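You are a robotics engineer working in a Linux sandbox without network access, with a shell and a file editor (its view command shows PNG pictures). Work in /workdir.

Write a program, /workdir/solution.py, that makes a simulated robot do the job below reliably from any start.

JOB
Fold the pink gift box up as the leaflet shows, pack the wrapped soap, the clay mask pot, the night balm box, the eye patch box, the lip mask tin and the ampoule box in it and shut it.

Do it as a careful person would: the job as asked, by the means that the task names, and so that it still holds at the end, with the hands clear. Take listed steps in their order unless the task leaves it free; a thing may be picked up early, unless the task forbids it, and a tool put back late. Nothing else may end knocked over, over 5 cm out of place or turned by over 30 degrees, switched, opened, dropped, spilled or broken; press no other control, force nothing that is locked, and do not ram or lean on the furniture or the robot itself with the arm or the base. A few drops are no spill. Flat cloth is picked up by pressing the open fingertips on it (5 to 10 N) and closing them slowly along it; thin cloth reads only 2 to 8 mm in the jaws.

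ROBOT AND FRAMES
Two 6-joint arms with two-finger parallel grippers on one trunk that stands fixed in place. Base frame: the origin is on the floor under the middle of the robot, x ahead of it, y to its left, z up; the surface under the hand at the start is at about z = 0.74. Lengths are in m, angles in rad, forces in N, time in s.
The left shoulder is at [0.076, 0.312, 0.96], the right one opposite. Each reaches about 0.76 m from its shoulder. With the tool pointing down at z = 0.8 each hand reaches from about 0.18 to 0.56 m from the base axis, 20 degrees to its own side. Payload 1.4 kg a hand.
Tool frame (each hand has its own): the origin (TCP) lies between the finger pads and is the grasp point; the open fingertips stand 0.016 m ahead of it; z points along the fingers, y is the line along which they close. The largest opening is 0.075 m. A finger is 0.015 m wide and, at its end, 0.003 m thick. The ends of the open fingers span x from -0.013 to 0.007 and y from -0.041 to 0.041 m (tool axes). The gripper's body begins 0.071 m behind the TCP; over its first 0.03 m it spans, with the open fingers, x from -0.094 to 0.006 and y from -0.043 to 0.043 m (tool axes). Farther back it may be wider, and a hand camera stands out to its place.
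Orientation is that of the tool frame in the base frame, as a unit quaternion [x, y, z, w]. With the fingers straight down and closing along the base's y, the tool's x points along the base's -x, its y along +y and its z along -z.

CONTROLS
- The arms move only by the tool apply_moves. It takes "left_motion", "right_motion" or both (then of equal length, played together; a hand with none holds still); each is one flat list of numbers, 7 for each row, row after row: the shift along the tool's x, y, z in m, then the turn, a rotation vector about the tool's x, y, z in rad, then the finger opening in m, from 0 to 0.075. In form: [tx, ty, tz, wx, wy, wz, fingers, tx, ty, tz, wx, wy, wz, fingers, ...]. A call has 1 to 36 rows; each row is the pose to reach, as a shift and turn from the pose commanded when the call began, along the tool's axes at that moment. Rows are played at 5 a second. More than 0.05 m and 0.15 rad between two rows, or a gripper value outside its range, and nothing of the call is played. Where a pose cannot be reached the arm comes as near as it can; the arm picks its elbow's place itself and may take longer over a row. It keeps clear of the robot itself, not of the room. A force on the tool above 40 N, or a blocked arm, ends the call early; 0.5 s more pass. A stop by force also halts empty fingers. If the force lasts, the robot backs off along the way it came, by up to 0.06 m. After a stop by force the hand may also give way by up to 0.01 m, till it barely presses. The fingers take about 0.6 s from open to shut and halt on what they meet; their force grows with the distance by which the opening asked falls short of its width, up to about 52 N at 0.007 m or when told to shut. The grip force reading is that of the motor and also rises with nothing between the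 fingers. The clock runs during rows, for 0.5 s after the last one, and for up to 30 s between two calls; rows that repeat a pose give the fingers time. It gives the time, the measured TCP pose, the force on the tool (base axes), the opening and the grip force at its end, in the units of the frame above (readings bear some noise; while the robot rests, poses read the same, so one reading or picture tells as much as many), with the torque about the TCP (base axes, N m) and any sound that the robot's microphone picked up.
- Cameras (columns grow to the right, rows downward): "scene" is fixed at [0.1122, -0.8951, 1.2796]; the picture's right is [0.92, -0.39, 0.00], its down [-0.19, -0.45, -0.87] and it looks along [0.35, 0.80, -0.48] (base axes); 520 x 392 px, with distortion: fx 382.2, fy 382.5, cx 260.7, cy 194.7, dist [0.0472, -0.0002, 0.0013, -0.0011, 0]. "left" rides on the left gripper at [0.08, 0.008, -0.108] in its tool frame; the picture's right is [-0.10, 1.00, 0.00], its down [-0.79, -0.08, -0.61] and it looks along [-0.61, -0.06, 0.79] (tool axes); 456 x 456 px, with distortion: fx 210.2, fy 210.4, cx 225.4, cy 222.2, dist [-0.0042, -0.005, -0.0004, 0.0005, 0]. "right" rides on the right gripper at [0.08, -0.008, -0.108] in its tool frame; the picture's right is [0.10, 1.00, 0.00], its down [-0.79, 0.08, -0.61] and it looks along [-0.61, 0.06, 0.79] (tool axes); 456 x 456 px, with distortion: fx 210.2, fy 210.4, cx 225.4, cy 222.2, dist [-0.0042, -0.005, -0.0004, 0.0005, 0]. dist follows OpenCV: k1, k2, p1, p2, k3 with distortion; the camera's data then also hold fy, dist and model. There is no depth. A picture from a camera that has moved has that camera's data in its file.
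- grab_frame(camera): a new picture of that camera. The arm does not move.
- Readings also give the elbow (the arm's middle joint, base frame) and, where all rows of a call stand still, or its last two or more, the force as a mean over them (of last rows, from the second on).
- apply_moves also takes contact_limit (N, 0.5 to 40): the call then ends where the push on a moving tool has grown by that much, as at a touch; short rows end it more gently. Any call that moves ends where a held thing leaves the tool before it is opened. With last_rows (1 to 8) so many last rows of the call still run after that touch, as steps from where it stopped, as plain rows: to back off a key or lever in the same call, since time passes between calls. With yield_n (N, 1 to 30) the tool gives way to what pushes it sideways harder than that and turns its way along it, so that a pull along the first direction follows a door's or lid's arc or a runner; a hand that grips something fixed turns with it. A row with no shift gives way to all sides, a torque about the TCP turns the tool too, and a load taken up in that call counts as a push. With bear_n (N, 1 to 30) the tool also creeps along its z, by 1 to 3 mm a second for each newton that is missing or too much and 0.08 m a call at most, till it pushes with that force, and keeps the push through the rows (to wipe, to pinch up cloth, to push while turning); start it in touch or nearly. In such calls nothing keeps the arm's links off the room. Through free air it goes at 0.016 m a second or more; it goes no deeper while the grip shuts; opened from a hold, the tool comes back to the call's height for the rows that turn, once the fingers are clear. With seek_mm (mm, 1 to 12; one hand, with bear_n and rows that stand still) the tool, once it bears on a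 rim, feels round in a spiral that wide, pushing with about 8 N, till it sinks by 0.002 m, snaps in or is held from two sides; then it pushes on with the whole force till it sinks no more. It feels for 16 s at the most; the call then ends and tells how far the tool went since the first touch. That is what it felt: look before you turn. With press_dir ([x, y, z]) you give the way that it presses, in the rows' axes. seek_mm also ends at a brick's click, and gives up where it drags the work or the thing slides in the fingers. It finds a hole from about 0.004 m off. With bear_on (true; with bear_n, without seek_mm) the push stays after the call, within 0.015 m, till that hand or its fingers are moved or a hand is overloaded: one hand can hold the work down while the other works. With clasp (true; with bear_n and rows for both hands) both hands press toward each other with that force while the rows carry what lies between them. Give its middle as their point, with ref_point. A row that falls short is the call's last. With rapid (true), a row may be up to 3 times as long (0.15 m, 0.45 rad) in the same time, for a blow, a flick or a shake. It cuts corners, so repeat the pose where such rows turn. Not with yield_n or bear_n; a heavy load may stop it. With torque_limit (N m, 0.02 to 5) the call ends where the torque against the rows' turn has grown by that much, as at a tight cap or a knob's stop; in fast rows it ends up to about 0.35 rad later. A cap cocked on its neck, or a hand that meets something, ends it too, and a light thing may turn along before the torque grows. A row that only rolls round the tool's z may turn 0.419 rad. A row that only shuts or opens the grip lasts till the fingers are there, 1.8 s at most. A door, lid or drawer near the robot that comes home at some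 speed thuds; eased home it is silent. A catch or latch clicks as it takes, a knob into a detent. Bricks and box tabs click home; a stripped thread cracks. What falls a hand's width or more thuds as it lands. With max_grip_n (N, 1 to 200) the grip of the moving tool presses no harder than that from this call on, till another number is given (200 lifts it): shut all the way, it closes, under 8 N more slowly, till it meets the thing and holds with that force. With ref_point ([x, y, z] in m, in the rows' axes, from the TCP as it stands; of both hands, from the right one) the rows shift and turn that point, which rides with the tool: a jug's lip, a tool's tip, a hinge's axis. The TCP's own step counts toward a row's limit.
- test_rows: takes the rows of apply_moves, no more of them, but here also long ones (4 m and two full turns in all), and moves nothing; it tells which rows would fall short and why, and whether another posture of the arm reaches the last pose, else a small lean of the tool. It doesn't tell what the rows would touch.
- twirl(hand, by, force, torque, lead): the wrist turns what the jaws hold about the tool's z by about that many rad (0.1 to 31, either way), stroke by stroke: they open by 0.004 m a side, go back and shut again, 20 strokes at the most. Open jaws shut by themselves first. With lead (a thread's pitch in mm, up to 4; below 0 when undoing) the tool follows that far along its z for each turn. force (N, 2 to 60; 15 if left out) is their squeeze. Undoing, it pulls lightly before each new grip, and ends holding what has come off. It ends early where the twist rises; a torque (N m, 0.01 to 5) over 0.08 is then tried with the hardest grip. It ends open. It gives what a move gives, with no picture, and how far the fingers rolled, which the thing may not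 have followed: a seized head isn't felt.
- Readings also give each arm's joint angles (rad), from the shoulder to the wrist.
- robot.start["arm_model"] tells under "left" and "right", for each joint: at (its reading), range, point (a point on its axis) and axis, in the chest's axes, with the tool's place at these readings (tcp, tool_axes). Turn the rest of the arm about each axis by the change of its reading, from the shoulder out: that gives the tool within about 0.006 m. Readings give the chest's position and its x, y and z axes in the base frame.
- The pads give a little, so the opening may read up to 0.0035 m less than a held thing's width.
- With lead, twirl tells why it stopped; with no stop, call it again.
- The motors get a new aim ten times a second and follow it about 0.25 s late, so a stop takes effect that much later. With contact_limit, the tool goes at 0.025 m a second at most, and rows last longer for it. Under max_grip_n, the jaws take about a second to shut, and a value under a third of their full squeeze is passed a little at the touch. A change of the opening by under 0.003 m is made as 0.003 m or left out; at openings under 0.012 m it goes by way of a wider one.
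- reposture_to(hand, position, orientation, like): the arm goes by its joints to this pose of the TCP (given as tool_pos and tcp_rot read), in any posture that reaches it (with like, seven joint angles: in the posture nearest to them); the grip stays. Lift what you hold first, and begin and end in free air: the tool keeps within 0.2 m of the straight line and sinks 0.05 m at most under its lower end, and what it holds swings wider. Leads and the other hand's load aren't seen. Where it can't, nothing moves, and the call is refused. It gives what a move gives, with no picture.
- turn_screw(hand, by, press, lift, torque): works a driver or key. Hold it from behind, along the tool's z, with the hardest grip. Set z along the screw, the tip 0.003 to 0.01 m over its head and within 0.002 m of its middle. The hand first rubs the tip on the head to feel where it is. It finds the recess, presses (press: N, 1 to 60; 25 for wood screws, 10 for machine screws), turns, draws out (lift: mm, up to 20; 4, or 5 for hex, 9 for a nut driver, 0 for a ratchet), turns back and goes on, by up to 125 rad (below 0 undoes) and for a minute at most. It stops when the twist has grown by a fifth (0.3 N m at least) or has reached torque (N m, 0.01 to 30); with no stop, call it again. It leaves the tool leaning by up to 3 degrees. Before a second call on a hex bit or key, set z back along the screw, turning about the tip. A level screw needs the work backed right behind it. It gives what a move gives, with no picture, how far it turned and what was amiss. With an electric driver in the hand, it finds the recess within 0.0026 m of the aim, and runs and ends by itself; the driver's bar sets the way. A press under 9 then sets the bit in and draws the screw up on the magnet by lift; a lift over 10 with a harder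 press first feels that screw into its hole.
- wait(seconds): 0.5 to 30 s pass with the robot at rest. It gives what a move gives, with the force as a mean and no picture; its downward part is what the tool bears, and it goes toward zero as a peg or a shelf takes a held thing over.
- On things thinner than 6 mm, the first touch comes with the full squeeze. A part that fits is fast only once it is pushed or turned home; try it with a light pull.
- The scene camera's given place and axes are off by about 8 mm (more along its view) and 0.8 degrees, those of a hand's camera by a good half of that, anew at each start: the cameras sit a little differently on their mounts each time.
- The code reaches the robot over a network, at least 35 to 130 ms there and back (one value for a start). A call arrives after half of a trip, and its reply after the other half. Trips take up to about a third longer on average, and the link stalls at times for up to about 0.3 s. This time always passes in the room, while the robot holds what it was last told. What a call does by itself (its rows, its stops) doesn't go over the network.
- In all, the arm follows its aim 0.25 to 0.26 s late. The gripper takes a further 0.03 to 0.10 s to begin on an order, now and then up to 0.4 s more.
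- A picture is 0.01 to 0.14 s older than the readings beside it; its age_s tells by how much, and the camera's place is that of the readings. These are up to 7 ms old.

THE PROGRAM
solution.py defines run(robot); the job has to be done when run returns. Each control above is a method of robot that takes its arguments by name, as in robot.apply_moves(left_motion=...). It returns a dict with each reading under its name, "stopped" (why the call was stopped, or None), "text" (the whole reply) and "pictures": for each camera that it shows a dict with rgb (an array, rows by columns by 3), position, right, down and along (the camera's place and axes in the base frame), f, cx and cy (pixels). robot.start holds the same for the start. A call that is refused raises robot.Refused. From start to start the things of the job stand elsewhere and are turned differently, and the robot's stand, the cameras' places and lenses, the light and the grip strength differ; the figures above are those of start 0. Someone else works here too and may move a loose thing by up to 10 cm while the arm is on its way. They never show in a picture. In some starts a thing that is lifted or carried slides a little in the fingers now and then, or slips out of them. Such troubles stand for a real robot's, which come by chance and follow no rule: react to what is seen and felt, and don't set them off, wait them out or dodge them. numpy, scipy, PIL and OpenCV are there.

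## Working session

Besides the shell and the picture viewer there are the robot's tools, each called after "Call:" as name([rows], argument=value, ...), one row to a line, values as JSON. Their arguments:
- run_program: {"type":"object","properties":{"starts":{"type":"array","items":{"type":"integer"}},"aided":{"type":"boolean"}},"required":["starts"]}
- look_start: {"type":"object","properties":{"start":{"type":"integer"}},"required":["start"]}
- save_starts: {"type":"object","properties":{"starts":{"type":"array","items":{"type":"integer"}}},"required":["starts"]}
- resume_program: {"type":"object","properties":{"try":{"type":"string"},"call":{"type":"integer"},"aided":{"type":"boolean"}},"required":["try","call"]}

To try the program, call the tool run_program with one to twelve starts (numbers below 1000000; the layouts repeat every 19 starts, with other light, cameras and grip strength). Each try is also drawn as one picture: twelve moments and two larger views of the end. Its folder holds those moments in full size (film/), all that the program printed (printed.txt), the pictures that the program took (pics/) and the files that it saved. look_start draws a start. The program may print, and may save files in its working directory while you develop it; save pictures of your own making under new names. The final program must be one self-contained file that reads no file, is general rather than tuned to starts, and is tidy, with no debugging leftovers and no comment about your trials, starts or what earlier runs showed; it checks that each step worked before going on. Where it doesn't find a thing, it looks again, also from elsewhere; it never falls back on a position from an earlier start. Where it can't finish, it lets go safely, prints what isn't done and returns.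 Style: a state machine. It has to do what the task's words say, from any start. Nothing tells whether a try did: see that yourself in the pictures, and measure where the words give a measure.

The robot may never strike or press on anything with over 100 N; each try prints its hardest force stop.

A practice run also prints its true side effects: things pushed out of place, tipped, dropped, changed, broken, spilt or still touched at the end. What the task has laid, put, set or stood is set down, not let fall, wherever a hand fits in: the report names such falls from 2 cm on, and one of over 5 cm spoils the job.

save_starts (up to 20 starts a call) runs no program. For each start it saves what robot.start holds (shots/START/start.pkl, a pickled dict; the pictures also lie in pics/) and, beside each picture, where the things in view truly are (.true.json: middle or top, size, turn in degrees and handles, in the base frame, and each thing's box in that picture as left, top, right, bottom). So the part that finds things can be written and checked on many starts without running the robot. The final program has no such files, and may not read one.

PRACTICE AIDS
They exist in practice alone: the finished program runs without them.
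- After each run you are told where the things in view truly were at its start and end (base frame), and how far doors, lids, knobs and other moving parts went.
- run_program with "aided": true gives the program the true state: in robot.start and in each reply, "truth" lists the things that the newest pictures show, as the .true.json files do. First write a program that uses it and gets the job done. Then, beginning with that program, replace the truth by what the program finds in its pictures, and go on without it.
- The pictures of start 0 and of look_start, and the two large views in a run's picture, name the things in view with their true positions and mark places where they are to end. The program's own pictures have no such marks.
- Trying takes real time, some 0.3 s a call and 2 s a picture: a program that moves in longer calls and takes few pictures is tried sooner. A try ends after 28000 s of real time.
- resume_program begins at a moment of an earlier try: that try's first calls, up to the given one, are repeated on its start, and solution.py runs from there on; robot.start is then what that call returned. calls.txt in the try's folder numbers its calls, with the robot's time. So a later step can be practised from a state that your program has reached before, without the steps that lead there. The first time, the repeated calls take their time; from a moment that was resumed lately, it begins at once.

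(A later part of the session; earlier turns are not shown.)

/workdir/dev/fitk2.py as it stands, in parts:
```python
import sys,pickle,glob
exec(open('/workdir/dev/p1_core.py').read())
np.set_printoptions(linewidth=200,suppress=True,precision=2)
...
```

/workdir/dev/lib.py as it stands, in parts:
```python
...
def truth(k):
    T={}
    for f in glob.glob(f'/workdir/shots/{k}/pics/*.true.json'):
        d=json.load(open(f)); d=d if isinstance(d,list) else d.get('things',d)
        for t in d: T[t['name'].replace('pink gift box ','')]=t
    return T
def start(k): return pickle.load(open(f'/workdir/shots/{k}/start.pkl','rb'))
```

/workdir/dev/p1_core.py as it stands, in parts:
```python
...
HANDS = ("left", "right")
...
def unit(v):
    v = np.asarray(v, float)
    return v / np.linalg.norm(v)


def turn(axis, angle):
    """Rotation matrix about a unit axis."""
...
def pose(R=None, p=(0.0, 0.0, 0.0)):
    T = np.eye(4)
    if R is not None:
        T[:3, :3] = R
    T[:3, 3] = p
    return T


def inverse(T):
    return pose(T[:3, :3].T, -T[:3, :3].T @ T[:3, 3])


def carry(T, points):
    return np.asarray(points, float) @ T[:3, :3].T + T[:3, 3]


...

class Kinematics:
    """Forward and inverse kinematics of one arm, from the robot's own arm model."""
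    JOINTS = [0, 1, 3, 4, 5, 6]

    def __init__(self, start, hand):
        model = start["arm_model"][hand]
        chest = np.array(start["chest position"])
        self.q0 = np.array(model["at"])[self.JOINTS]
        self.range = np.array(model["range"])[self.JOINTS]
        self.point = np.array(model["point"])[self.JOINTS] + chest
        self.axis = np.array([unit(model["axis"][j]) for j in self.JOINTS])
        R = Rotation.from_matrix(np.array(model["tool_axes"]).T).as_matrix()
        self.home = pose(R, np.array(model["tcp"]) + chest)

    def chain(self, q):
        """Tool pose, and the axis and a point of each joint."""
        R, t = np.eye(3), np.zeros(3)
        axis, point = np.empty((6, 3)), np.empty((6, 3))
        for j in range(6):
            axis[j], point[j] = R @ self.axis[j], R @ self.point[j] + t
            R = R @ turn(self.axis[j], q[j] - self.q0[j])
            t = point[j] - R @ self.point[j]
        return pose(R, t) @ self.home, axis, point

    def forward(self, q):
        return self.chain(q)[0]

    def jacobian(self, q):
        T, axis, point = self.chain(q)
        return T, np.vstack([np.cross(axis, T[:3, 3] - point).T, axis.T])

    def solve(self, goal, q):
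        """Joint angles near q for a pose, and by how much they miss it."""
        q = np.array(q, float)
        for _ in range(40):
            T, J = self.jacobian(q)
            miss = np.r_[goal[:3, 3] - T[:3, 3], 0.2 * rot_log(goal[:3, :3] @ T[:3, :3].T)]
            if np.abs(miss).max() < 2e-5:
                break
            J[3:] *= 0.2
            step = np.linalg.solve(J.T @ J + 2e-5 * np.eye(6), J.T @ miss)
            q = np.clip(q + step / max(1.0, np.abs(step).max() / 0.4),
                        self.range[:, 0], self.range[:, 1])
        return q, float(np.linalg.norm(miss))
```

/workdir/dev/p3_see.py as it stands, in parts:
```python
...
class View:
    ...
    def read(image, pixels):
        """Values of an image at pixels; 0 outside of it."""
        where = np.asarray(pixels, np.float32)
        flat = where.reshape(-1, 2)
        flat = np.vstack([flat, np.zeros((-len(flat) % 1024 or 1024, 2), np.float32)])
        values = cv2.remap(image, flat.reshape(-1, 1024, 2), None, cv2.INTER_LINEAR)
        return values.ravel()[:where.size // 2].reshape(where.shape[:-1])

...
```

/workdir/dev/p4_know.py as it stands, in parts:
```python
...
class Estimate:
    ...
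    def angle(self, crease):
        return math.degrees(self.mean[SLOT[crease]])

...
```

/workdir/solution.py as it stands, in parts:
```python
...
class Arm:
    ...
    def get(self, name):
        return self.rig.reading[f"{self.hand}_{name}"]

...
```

```bash
cd /workdir; cat dev/x_bot.py | head -250
```

```text
import pickle, json, os
np.set_printoptions(linewidth=200,suppress=True,precision=4)
LOG=open('log.txt','w') if 'runs' in os.getcwd() else None
def say(*a): print(*a,file=LOG,flush=True)
class Bot:
    def __init__(s,robot,resume=None):
        s.r=robot; s.last=robot.start; s.log={}
        if resume:
            s.log={k:v for k,v in pickle.load(open(f'/workdir/runs/{resume[0]}/log.pkl','rb')).items() if k<=resume[1]}
            e=s.log[resume[1]]; s.n=resume[1]; s.cmd=dict(e['cmd']); s.g=dict(e['g']); s.K=s.log[0]['K']; s.last=e['last']; s.T=dict(e['T']); s.mem=dict(e['mem'])
            s.K={h:Kinematics(s.log[0]['start'],h) for h in HANDS}
        else:
            s.n=0; s.K={h:Kinematics(robot.start,h) for h in HANDS}; s.cmd={h:s.K[h].home.copy() for h in HANDS}; s.g={h:OPEN for h in HANDS}; s.T={}; s.mem={}
            s.note(robot.start,False); s.log[0]['K']=None; s.log[0]['start']={k:v for k,v in robot.start.items() if k!='pictures'}
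    def note(s,r,inc=True):
        s.n+=inc
        if 'left_tool_pos' in r: s.last={k:v for k,v in r.items() if k!='pictures'}
        for t in r.get('truth') or []: s.T[t['name'].replace('pink gift box ','')]=t
        s.log[s.n]=dict(cmd=dict(s.cmd),g=dict(s.g),last=s.last,T=dict(s.T),mem=dict(s.mem),truth=r.get('truth'),pics={c:{k:v for k,v in p.items()} for c,p in r.get('pictures',{}).items()})
    def save(s): pickle.dump(s.log,open('log.pkl','wb'))
    def meas(s,h): return pose(Rotation.from_quat(s.last[h+'_tcp_rot']).as_matrix(),s.last[h+'_tool_pos'])
    def q(s,h): return np.array(s.last[h+'_joint angles'])[Kinematics.JOINTS]
    def pic(s,c):
        r=s.r.grab_frame(camera=c); s.note(r); return r['pictures'][c]
    def box(s):
        b=s.T['pink gift box']; return pose(turn(UP,np.radians(b['yaw']+180)),[*b['centre'][:2],0.74])
    def angles(s,fresh=True):
        tr=s.log[s.n]['truth'] or []
        o=' '.join(f"{t['name'][14:]}={t['now']:.1f};" for t in tr if 'now' in t and (abs(t['now'])>0.15))
        b=[t for t in tr if t['name']=='pink gift box']
        return (f"box {b[0]['centre']} {b[0]['yaw']} {b[0]['tilt'] or ''} " if b else '')+o
    def go(s,left=None,right=None,gl=None,gr=None,step=0.03,astep=0.12,hold=0,tag=None,**kw):
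        P={h:([p] if isinstance(p,(np.ndarray,tuple)) else list(p)) for h,p in (('left',left),('right',right)) if p is not None}
        for h,g in (('left',gl),('right',gr)):
            if g is not None:
                s.g[h]=g; P.setdefault(h,[s.cmd[h]])
        m=max(len(p) for p in P.values()); G={}
        for h in P:
            P[h]=[s.cmd[h]]+P[h]+[P[h][-1]]*(m-len(P[h])); G[h]=[]
            for i,p in enumerate(P[h]):
                if isinstance(p,tuple): P[h][i],s.g[h]=p
                G[h].append(s.g[h])
        rows={h:[] for h in P}; W={h:[] for h in P}
        for i in range(m):
            n=max(1,*[int(np.ceil(max(np.array(apart(P[h][i],P[h][i+1]))/[step,astep]))) for h in P])
            for h in P:
                rows[h]+=[blend(P[h][i],P[h][i+1],k/n) for k in range(1,n+1)]; W[h]+=list(np.linspace(G[h][i],G[h][i+1],n+1)[1:])
        for h in P:
            rows[h]+=[rows[h][-1]]*hold; W[h]+=[W[h][-1]]*hold
            q=s.q(h); worst=0; 
            for T in rows[h]:
                q,e=s.K[h].solve(T,q); worst=max(worst,e)
            if worst>0.001 or q[2]<0.45 or q[2]>2.85: raise RuntimeError(f'reach {h} {worst:.3f} {q}')
        N=len(next(iter(rows.values())))
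        for a in range(0,N,36):
            args={}; I0={h:inverse(s.cmd[h]) for h in P}
            for h in P:
                I=inverse(s.cmd[h]); L=[]
                for T,g in zip(rows[h][a:a+36],W[h][a:a+36]):
                    D=I@T; L+=[*D[:3,3],*rot_log(D[:3,:3]),min(max(g,0),OPEN)]
                args[h+'_motion']=[float(x) for x in L]; s.cmd[h]=rows[h][a:a+36][-1]
            r=s.r.apply_moves(**args,**kw); s.note(r)
            if r['stopped']:
                for h in P:
                    M=s.meas(h)
                    if "row's line" in r['stopped']:
                        pts=[blend(A,Bq,t) for A,Bq in zip([inverse(I0[h])]+rows[h][a:a+35],rows[h][a:a+36]) for t in np.linspace(0,1,11)]
                        s.cmd[h]=min(pts,key=lambda T:np.linalg.norm(T[:3,3]-M[:3,3]))
                    else: s.cmd[h]=M
                s.log[s.n]['cmd']=dict(s.cmd)
                break
        o=f"#{s.n} {tag} "
        for h in P:
            M=s.meas(h); o+=f"{h[0]}: tip {(carry(M,TIP)*1000).round(1)} err {((carry(M,TIP)-carry(s.cmd[h],TIP))*1000).round(1)} F {s.last[h+'_force']} w {s.last[h+'_gripper_width']*1000:.1f} "
        extra=[str(v)[:60] for k,v in r.items() if k=='stopped' and v or 'sound' in k or 'hear' in k]
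        if tag is not None or (extra and 'contact_limit' not in kw): say(o,*extra,s.angles())
        return r
def lean(heading,tilt,roll=0):
    """fingers tilted from straight down towards heading (deg); roll about the fingers"""
    h=np.radians(heading); t=np.radians(tilt); d=np.array([np.cos(h),np.sin(h),0])
    return axes(d*np.sin(t)-UP*np.cos(t),-d*np.cos(t)-UP*np.sin(t))@turn(UP,np.radians(roll))
def run(robot):
    b=Bot(robot,globals().get('RESUME'))
    try: main(b)
    except RuntimeError as e: say('ERR',e,b.n)
    finally: b.save()

ST=int(os.getcwd().split('start')[-1].split('_')[0]) if 'start' in os.getcwd() else 0
def touch(b,h,depth=0.02,limit=5):
    T=b.cmd[h].copy(); T[2,3]-=depth
    b.go(**{h:T},step=0.002,contact_limit=limit)
    return b.meas(h)
def shift(T,d): 
    T=T.copy(); T[:3,3]+=d; return T
def down(b,h): return [float(x) for x in b.cmd[h][:3,:3].T@-UP]
def roll_of(b,h,a):
    """deg by which the closing axis is tipped about axis a"""
    y=b.meas(h)[:3,1]; o=np.cross(UP,a); y=y*np.sign(y@o)
    return np.degrees(np.arcsin(y[2]))
def about(T,p,a,deg):
    R=turn(a,np.radians(deg)); return pose(R,p-R@p)@T
def corners(w): return np.array([[x,s*(w/2+t),0.016] for x in(-0.004,0.007) for s in(1,-1) for t in(0,0.003)])
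def lowest(T,w): return carry(T,corners(w))[:,2].min()-0.74
def above(T,w,z):
    return shift(T,UP*max(0,z-lowest(T,w)))

KJ=np.array([180,330,160,20,10,10.])
def loaded(b,h,T,point,force):
    """command that makes the tool stand at T while force acts on it at point"""
    K=b.K[h]; q,m=K.solve(T,b.q(h))
    if m>0.001: raise RuntimeError(f'reach(load) {h} {m:.3f} {q}')
    _,J=K.jacobian(q); w=np.r_[force,np.cross(point-T[:3,3],force)]
    return K.forward(q-J.T@w/KJ)
def claw(b,h,H,o,cam,p,t0,phi,ang,close=None,N=22,f=7,L=0.052,dz=-0.0008,pitch=0,log=True):
    a=np.cross(o,UP); R0=axes(-UP,cam); sg=np.sign(R0[:,1]@o); R0=R0@turn([0,1,0],np.radians(pitch)); pin=H-(p+0.003)*o+UP*dz
    cx=0.007 if pitch<-2 else -0.004 if pitch>2 else 0.0015
    def at(r,w): return tool_at(pin,turn(a,np.radians(r))@R0,np.array([cx,-sg*(w/2+0.003),0.016]))
    def s(t): 
        if log: say(f"  {t} ang {ang():.1f} w {b.last[h+'_gripper_width']*1000:.1f} g {b.last[h+'_grip_force']} F {b.last[h+'_force']} roll {roll_of(b,h,-a):.1f} box {b.T['pink gift box']['centre'][:2]}")
    flat=t0<4; r0=-2 if flat else 1.0; w=0.0745
    gap=0.0745-p-L*np.cos(np.radians(t0)); pin=pin+o*0.0
    T=at(r0,w); b.go(**{h:shift(T,UP*(0.02+L*np.sin(np.radians(min(t0,90))))),'g'+h[0]:w})
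    b.go(**{h:shift(T,UP*0.008)},hold=1)
    where=lambda r: pin+o*0.037*np.clip((0-r)/2,0,1) if flat else pin
    b.go(**{h:loaded(b,h,T,where(r0),UP*N)},step=0.004,astep=0.03,hold=1); s('down')
    w=0.0745-max(gap,0)
    b.go(**{h:loaded(b,h,at(r0,w),where(r0),UP*N),'g'+h[0]:0.0},step=0.002,hold=5,max_grip_n=f); s('sq')
    r=r0
    for top in list(range(12,phi,11))+[phi]:
        w=b.last[h+'_gripper_width']
        b.go(**{h:[loaded(b,h,at(x,w),where(x),UP*N) for x in np.linspace(r,top,int((top-r)/2)+1)[1:]]}); s(top); r=top
        if b.last[h+'_gripper_width']<w-0.012: break
    for w in close or []:
        w0=b.last[h+'_gripper_width']
        if w>w0-0.003: continue
        b.go(**{h:loaded(b,h,at(r,w),pin,UP*N),'g'+h[0]:w},step=0.004,hold=1,max_grip_n=10); s(f'close {w}')
    w=b.last[h+'_gripper_width']; b.go(**{h:shift(at(r,w),UP*0.004)},hold=0)
    b.go(**{h:shift(at(r,0.0745),UP*0.006),'g'+h[0]:0.0745},hold=1,max_grip_n=200)
    b.go(**{h:[shift(at(r,0.0745),UP*0.05),shift(at(0,0.0745),UP*0.07)]}); s('free')

class Hinge:
    """a flat-lying crease: at (u,v) mm in the box frame, outward o"""
    def __init__(s,b,name,at,o,L,cam,alpha=0,h='right'):
        s.b,s.name,s.at,s.o0,s.L,s.cam,s.alpha,s.h=b,name,at,o,L/1000,cam,alpha,h; s.look()
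    def look(s):
        B=s.b.box(); s.H=carry(B,[s.at[0]/1000,s.at[1]/1000,0.001]); s.o=B[:3,:2]@np.array(s.o0,float); s.a=np.cross(s.o,UP); s.c=B[:3,:2]@np.array(s.cam,float)
    def ang(s): return sum(s.b.T[n]['now'] for n in s.name.split('+'))
    def e(s,t): return s.o*np.cos(np.radians(t))+UP*np.sin(np.radians(t))
    def R(s,t,alpha=None): return axes(-s.e(t),s.c)@turn([0,1,0],np.radians(s.alpha if alpha is None else alpha))
    def sg(s): return np.sign(s.R(90)[:,1]@s.o)
    def say(s,t):
        b,h=s.b,s.h; x=b.T['pink gift box']; M=b.meas(h)
        say(f"  #{b.n} {t}: ang {s.ang():.1f} w {b.last[h+'_gripper_width']*1000:.1f} g {b.last[h+'_grip_force']} F {b.last[h+'_force']} tool {np.degrees(np.arctan2(-M[2,2],-M[:3,2]@s.o)):.1f} low {lowest(M,b.last[h+'_gripper_width'])*1000:.1f} box {x['centre']} {x['yaw']} {x['tilt']}")
def mv(b,h,path,g=None,**kw): return b.go(**{h:path,'g'+h[0]:g},**kw)

def hull(w):
    P=[[x,sy*(w/2+0.003),0.016] for x in(-0.004,0.007) for sy in(1,-1)]
    P+=[[x,sy*0.043,z] for x in(-0.094,0.006) for sy in(1,-1) for z in(-0.071,-0.101)]
    P+=[[0.1,sy*0.03,z] for sy in(1,-1) for z in(-0.09,-0.13)]
    return np.array(P)
def can(b,h,path,w=0.0,clear=0.012):
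    K=b.K[h]; T=path[0]; az=np.arctan2(T[1,3]-K.point[0][1],T[0,3]-0.06)
    for r0 in (0,1.5,-1.5):
        q=np.array([az,0.5,1.8,0.8,1.57,r0]); n=0
        for T in path:
            q,m=K.solve(T,q)
            if m>1e-3 or not 0.7<q[2]<2.75 or (q<K.range[:,0]+0.06).any() or (q>K.range[:,1]-0.06).any() or carry(T,hull(w)[4:])[:,2].min()<0.74+clear: break
            n+=1
        if n: return n
    return 0
def scoop(k,p=0.014,N=22,f=6,phi=26,rate=8,close=None):
    b,h=k.b,k.h; k.look(); sg=k.sg(); t0=k.ang(); pin=k.H-(p+0.003)*k.o-UP*0.0008; w=0.0745; r0=-2 if t0<3 else 0 if t0<8 else 3
    def at(r,w): return tool_at(pin,k.R(90+r,0),np.array([0.0015,-sg*(w/2+0.003),0.016]))
    where=lambda r: pin+k.o*0.037*np.clip((0-r)/2,0,1)
    rs=np.arange(0,phi+1,2); phi=rs[can(b,h,[at(r,0.06) for r in rs])-1]
    T=at(r0,w); mv(b,h,shift(T,UP*(0.03+k.L*np.sin(np.radians(t0)))),w,max_grip_n=200); mv(b,h,shift(T,UP*0.012),hold=1)
    mv(b,h,loaded(b,h,T,where(r0),UP*N),step=0.004,astep=0.03,hold=1); k.say(f'down phi {phi}')
    w=p+k.L*np.cos(np.radians(t0))
    mv(b,h,loaded(b,h,at(r0,w),where(r0),UP*N),0.0,step=0.002,hold=4,max_grip_n=f); k.say('sq')
    w=b.last[h+'_gripper_width']
    mv(b,h,[loaded(b,h,at(x,w),where(x),UP*N) for x in np.linspace(r0,phi,int((phi-r0)/rate)+2)[1:]],astep=0.149); k.say('rolled')
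    w=b.last[h+'_gripper_width']; w2=min(0.0745,w+0.012)
    mv(b,h,[(shift(at(phi*0.6,w2),UP*0.006),w2),(shift(at(phi*0.3,0.0745),UP*0.03),0.0745),shift(at(0,0.0745),UP*0.07)],max_grip_n=200); k.say('free')
def under(k,tt=50,dmax=0.026,f=25):
    """slide the outer finger under the edge, shut while rising; ends pinched with the panel at tt"""
    b,h=k.b,k.h; k.look(); sg=k.sg(); t0=k.ang(); R=k.R(tt); E=k.H+k.L*k.e(t0)-UP*0.001
    gam=np.radians(90-tt+t0); d=min(dmax*np.sin(gam),(E[2]-0.744-0.003*np.cos(np.radians(tt)))/np.sin(np.radians(tt)))
    w=max(d/np.tan(gam),0)+0.014
    pad=lambda w: np.array([0.0015,sg*w/2,0.016])
    tip=E-d*k.e(tt)
    T=tool_at(tip,R,pad(w)); back=0.006*k.o+d*k.e(tt)-UP*(d*k.e(tt))[2]
    mv(b,h,shift(T,back+UP*0.05),w+0.01,max_grip_n=200); mv(b,h,shift(T,back+UP*0.004),w+0.004,hold=1); k.say(f'low d {d*1000:.1f}')
    mv(b,h,(shift(T,-0.002*k.o),w),step=0.004); k.say('in')
    w1=w-0.012; tip=tip-0.002*k.o; mv(b,h,(tool_at(tip,R,pad(w1)),w1),step=0.002); k.say('near')
    k.look(); dep=max(d,0.004)/np.sin(gam)*0.9; r=k.L-dep; path=[]
    for t in np.linspace(t0,tt,7)[1:]:
        ww=dep*np.sin(np.radians(tt-t))+0.0015
        path.append(tool_at(k.H+r*k.e(t),R,pad(ww)*[1,-1,1]))
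    mv(b,h,path[:3],0.0,max_grip_n=f); k.say('half'); mv(b,h,path[3:],hold=1); k.say(f'up r {r*1000:.0f}')
    return r
def held(k,r,t): return tool_at(k.H+r*k.e(t)-UP*0.002,k.R(t))
def swing(k,r,t0,tops):
    b,h=k.b,k.h
    for t1 in tops:
        mv(b,h,[held(k,r,t) for t in np.linspace(t0,t1,int(abs(t1-t0)/6)+2)[1:]]); k.say(t1); t0=t1
def release(k,w=0.02,lift=0.06):
    b,h=k.b,k.h; mv(b,h,b.cmd[h],w,max_grip_n=200); mv(b,h,shift(b.cmd[h],-lift*b.cmd[h][:3,2])); k.say('released')
def options(k,r=0.03):
    """feasible pinch ranges by lean along the crease"""
    out=[]
    for al in (-35,-20,0,20,35):
        k.alpha=al; up=can(k.b,k.h,[held(k,r,t) for t in range(90,170,5)]); dn=can(k.b,k.h,[held(k,r,t) for t in range(90,25,-5)])
        out.append((al,95-5*dn,85+5*up))
    k.alpha=0; return out
def shove(b,h,B0,B1):
    """move the pinched box from B0 to B1"""
    G=inverse(B0)@b.cmd[h]; n=int(max(np.array(apart(B0,B1))/[0.015,0.08]))+1
    mv(b,h,[blend(B0,B1,t)@G for t in np.linspace(0,1,n+1)[1:]],hold=1)
def boxpose(x,y,psi): return pose(turn(UP,np.radians(psi)),[x,y,0.74])

def claw(k,target=150,wait=2.5,c=0.008,N=None,f=None,phimax=50,quiet=False):
    b,h=k.b,k.h; k.look(); sg=k.sg(); t0=k.ang(); w=0.0745
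    p=min(w-c-k.L*np.cos(np.radians(t0)),0.65*k.L); pin=k.H-(p+0.003)*k.o-UP*0.0008
    r0=-2 if t0<9 else 1 if t0<16 else 4
    N=N or (22 if t0<3 else 18); f=f or (6 if t0<3 else 4)
    def at(r,w): return tool_at(pin,k.R(90+r,0),np.array([0.0015,-sg*(w/2+0.003),0.016]))
    where=lambda r: pin+k.o*0.037*np.clip((1-r)/3,0,1)
    rs=[r for r in range(0,phimax+1,2) if r<=22 or 90+r+np.degrees(np.arcsin(p*np.cos(np.radians(r))/k.L))<=target+1]
    if t0<3: rs=rs[:17]
    phi=rs[can(b,h,[at(r,0.06) for r in rs])-1]
    T=at(r0,w); mv(b,h,shift(T,UP*(0.025+k.L*np.sin(np.radians(min(t0,90))))),w,max_grip_n=200); mv(b,h,shift(T,UP*0.012),hold=1)
    mv(b,h,loaded(b,h,T,where(r0),UP*N),step=0.004,astep=0.03,hold=1); o=f"t0 {t0:.1f} p {p*1000:.0f} phi {phi} | down F {b.last[h+'_force']} tool {np.degrees(np.arctan2(-b.meas(h)[2,2],-b.meas(h)[:3,2]@k.o)):.1f}"
    def s(t): return f" | {t} {k.ang():.1f} w {b.last[h+'_gripper_width']*1000:.1f} g {b.last[h+'_grip_force']} Fz {b.last[h+'_force'][2]}"
    w=p+k.L*np.cos(np.radians(t0))
    mv(b,h,loaded(b,h,at(r0,w),where(r0),UP*N),0.0,step=0.002,hold=4,max_grip_n=f); o+=s('sq')
    w=b.last[h+'_gripper_width']; w1=w
    mv(b,h,[loaded(b,h,at(x,w),where(x),UP*N) for x in np.linspace(r0,phi,int((phi-r0)/8)+2)[1:]],astep=0.149); o+=s('roll')
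    if t0>=25:
        for i in range(3):
            w=b.last[h+'_gripper_width']
            mv(b,h,loaded(b,h,at(phi,w),pin,UP*N),0.0,max_grip_n=f if i==0 else 9,hold=4,step=0.006); o+=s('cl')
            if i and b.last[h+'_gripper_width']>w-0.002: break
    if t0>=3: b.note(b.r.wait(seconds=wait)); o+=s('held')
    w=b.last[h+'_gripper_width']
    mv(b,h,[(shift(at(phi,w+0.002),UP*0.005),w+0.002),(shift(at(phi*0.8,0.0745),UP*0.008),0.0745),shift(at(phi*0.4,0.0745),UP*0.035),shift(at(0,0.0745),UP*0.075)],max_grip_n=200,step=0.012)
    x=b.T['pink gift box']; say(f"  #{b.n} {k.name} {o} => {k.ang():.1f} box {x['centre'][:2]} {x['yaw']}")
def fold(k,goal=85,tries=6,**kw):
    mv(k.b,k.h,tool_at(k.H+UP*0.09,k.R(90,0)),0.0745)
    for i in range(tries):
```

View /workdir/start0/pics/000_scene.png

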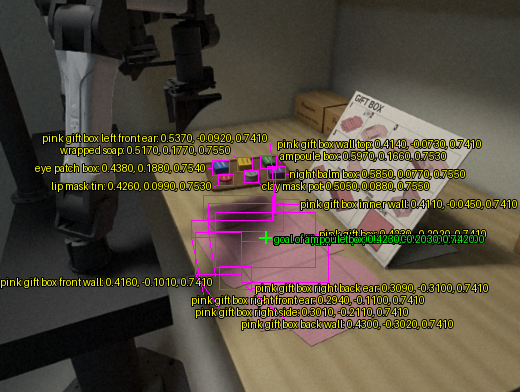

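View /workdir/start0/pics/000_right.png

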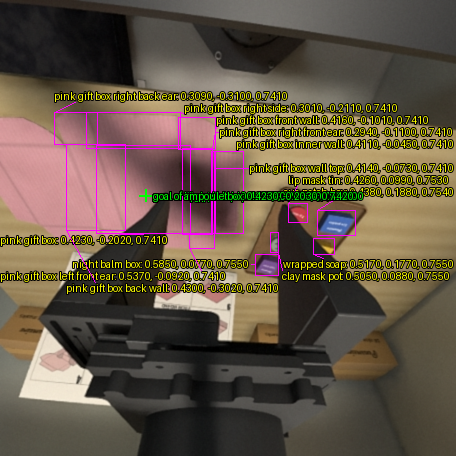

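```bash
cd /workdir; cat > dev/t7.py <<'EOF'
exec(open('/workdir/dev/lib.py').read())
np.set_printoptions(precision=4)
for k in (0,7):
  s=start(k)
  for h in HANDS[1:]:
    K=Kinematics(s,h)
    q=np.array([0,0,np.pi/2,np.pi/2,np.pi/2,0.])
    T,a,p=K.chain(q); print(h,K.range.T); print(np.c_[a,p]); print(T)
    print(np.array(s['chest axes']))
T=truth(0)
for n in ('pink gift box','lid','right side','wrapped soap'): print(T.get(n))
EOF
python3 dev/t7.py
```

```text
right [[-2.5831 -1.5359  0.0349 -1.5359  0.0349 -2.0595]
 [ 3.0194  2.0595  3.0543  1.5359  3.1067  2.0595]]
[[ 0.      0.      1.      0.06   -0.3     0.9191]
 [ 0.0001  1.      0.      0.08   -0.3     0.96  ]
 [ 0.0001  1.      0.      0.08   -0.3     1.224 ]
 [ 0.0001  1.     -0.      0.325  -0.3     1.2839]
 [-1.      0.0001  0.      0.3645 -0.3     1.21  ]
 [-0.     -0.0001 -1.      0.325  -0.3001  1.1746]]
[[-1.      0.0001 -0.      0.281 ]
 [ 0.0001  1.     -0.0001 -0.3001]
 [ 0.     -0.0001 -1.      1.0436]
 [ 0.      0.      0.      1.    ]]
[[ 1.     -0.0004  0.    ]
 [ 0.0004  1.      0.    ]
 [ 0.      0.      1.    ]]
right [[-2.5831 -1.5359  0.0349 -1.5359  0.0349 -2.0595]
 [ 3.0194  2.0595  3.0543  1.5359  3.1067  2.0595]]
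[[ 0.      0.      1.      0.0598 -0.3     0.919 ]
 [-0.0001  1.      0.      0.0797 -0.3     0.9599]
 [-0.0001  1.     -0.      0.0798 -0.3     1.2239]
 [-0.0001  1.     -0.      0.3248 -0.2999  1.2839]
 [-1.     -0.0001 -0.      0.3643 -0.3     1.2099]
 [-0.     -0.0001 -1.      0.3248 -0.2999  1.1746]]
[[-1.     -0.0001 -0.      0.2808]
 [-0.0001  1.     -0.0001 -0.2999]
 [ 0.     -0.0001 -1.      1.0436]
 [ 0.      0.      0.      1.    ]]
[[ 1.     -0.0004  0.    ]
 [ 0.0004  1.      0.    ]
 [ 0.      0.      1.    ]]
{'name': 'pink gift box', 'centre': [0.423, -0.202, 0.741], 'size': [0.192, 0.149, 0.002], 'yaw': -176.0, 'tilt': 0, 'foot_top_z': [0.74, 0.742], 'box': [-18, 251, -10, 258]}
None
{'name': 'pink gift box right side', 'centre': [0.301, -0.211, 0.741], 'moves': 'turns', 'axis': [-0.07, 1.0, 0.0], 'pivot': [0.327, -0.209, 0.741], 'now': 0.0, 'shut_open': [90.0, 0.0]}
{'name': 'wrapped soap', 'centre': [0.517, 0.177, 0.755], 'size': [0.06, 0.042, 0.022], 'yaw': -103.0, 'tilt': 0, 'foot_top_z': [0.744, 0.766], 'box': [85, 243, 116, 261]}
```

```bash
cd /workdir; python3 - <<'EOF'
s=open('dev/p1_core.py').read()
a=s.index('class Kinematics:')
s=s[:a]+'''class Kinematics:
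    """Forward and inverse kinematics of one arm, from the robot's own arm model."""
    JOINTS = [0, 1, 3, 4, 5, 6]
    SQUARE = np.radians([0, 0, 90, 90, 90, 0])      # upper arm up, forearm ahead, fingers down

    def __init__(self, start, hand):
        model = start["arm_model"][hand]
        chest = np.array(start["chest position"])
        self.q0 = np.array(model["at"])[self.JOINTS]
        self.range = np.array(model["range"])[self.JOINTS]
        self.point = np.array(model["point"])[self.JOINTS] + chest
        self.axis = np.array([unit(model["axis"][j]) for j in self.JOINTS])
        R = Rotation.from_matrix(np.array(model["tool_axes"]).T).as_matrix()
        self.home = pose(R, np.array(model["tcp"]) + chest)
        tool, _, point = self.chain(self.SQUARE)
        wrist = np.r_[point[5, :2], point[4, 2]]
        self.base, self.wrist = point[0] * [1, 1, 0], carry(inverse(tool), wrist)
        flat = (np.vstack([point[1:4], wrist]) - self.base) @ [1j, 0, 1]
        self.shoulder, self.links = flat[0], np.diff(flat)     # as z + ix in the arm's plane

    def chain(self, q):
        """Tool pose, and the axis and a point of each joint."""
        R, t = np.eye(3), np.zeros(3)
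        axis, point = np.empty((6, 3)), np.empty((6, 3))
        for j in range(6):
            axis[j], point[j] = R @ self.axis[j], R @ self.point[j] + t
            R = R @ turn(self.axis[j], q[j] - self.q0[j])
            t = point[j] - R @ self.point[j]
        return pose(R, t) @ self.home, axis, point

    def forward(self, q):
        return self.chain(q)[0]

    def jacobian(self, q):
        T, axis, point = self.chain(q)
        return np.vstack([np.cross(axis, T[:3, 3] - point).T, axis.T])

    def solve(self, T):
        """Joint angles for a pose or an array of poses; out of reach, the elbow is straight."""
        T = np.asarray(T)
        wrist = T[..., :3, :3] @ self.wrist + T[..., :3, 3] - self.base
        heading = np.arctan2(wrist[..., 1], wrist[..., 0])
        c, s = np.cos(heading)[..., None], np.sin(heading)[..., None]
        flat = T[..., 2, :3] + 1j * (c * T[..., 0, :3] + s * T[..., 1, :3])
        aside = c * T[..., 1, :3] - s * T[..., 0, :3]
        pitch = np.angle(-flat[..., 2])
        upper, fore, last = self.links
        span = (wrist[..., 2] + 1j * np.hypot(wrist[..., 0], wrist[..., 1])
                - last * np.exp(1j * pitch) - self.shoulder)
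        cosine = (abs(span) ** 2 - abs(upper) ** 2 - abs(fore) ** 2) / (2 * abs(upper * fore))
        elbow = np.arccos(np.clip(cosine, -1, 1)) - np.angle(fore / upper)
        shoulder = np.angle(span / (upper + fore * np.exp(1j * elbow)))
        ahead = (flat * np.exp(-1j * pitch)[..., None]).imag
        return self.SQUARE + np.stack(
            [heading, shoulder, elbow, pitch - shoulder - elbow, -np.arcsin(aside[..., 2]),
             np.arctan2(ahead[..., 1], -ahead[..., 0])], -1)
'''
open('dev/p1_core.py','w').write(s)
EOF
cat > dev/t7.py <<'EOF'
exec(open('/workdir/dev/lib.py').read())
rng=np.random.default_rng(0)
for k in (0,7):
  s=start(k)
  for h in HANDS:
    K=Kinematics(s,h); E=[]
    for i in range(300):
        q=rng.uniform([-1.5,-0.5,0.5,-1,0.6,-2],[1.5,1.3,2.7,1.5,2.5,2]); T=K.forward(q)
        if np.hypot(*(carry(T,K.wrist)-K.base)[:2])<0.1 or abs(np.arctan2(*(carry(T,K.wrist)-K.base)[1::-1])-q[0])>1 or abs(q[1]+q[2]+q[3]-np.pi)>2.5: continue
        E.append(np.abs(K.solve(T)-q))
    print(h,len(E),np.max(E,0)*1000,K.wrist)
import time
Ts=np.array([T]*50000); t=time.time(); K.solve(Ts); print(time.time()-t)
al={}
for k in range(19):
    for n,t in truth(k).items():
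        if 'shut_open' in t: al[n]=t['shut_open']
print(al)
EOF
python3 dev/t7.py
```

```text
left 90 [ 983.203    0.287    0.588    0.389 1917.242 3997.632] [-0.044 -0.    -0.166]
right 275 [0.399 0.444 0.879 0.459 0.36  0.219] [-0.044  0.    -0.166]
left 84 [ 987.221    0.29     0.619    0.593 1928.85  3988.614] [-0.044 -0.    -0.166]
right 267 [0.684 0.612 1.184 0.571 0.671 0.456] [-0.044  0.    -0.166]
0.021155595779418945
{'right front ear': [90.0, 0.0], 'inner wall': [90.0, 0.0], 'wall top': [90.0, 0.0], 'front wall': [90.0, 0.0], 'right side': [90.0, 0.0], 'right back ear': [90.0, 0.0], 'left front ear': [90.0, 0.0], 'back wall': [90.0, 0.0], 'right lid wing': [90.0, 0.0], 'left side': [90.0, 0.0]}
```

```bash
cd /workdir; python3 - <<'EOF'
s=open('dev/p1_core.py').read()
s=s.replace('''        tool, _, point = self.chain(self.SQUARE)
''','''        tool, axis, point = self.chain(self.SQUARE)
        self.sense = np.sign(axis.sum(1)) * [1, 1, 1, 1, -1, -1]    # the arms mirror each other
''').replace("return self.SQUARE + np.stack(","return self.SQUARE + self.sense * np.stack(")
open('dev/p1_core.py','w').write(s)
EOF
sed -i 's/-q\[0\])>1/-K.sense[0]*q[0])>1/' dev/t7.py; python3 dev/t7.py | head -5
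```

```text
left 273 [0.183 0.401 0.784 0.418 0.124 0.184] [-0.044 -0.    -0.166]
right 275 [0.399 0.444 0.879 0.459 0.36  0.219] [-0.044  0.    -0.166]
left 268 [0.523 0.29  0.619 0.593 0.512 0.454] [-0.044 -0.    -0.166]
right 267 [0.684 0.612 1.184 0.571 0.671 0.456] [-0.044  0.    -0.166]
0.02138209342956543
```

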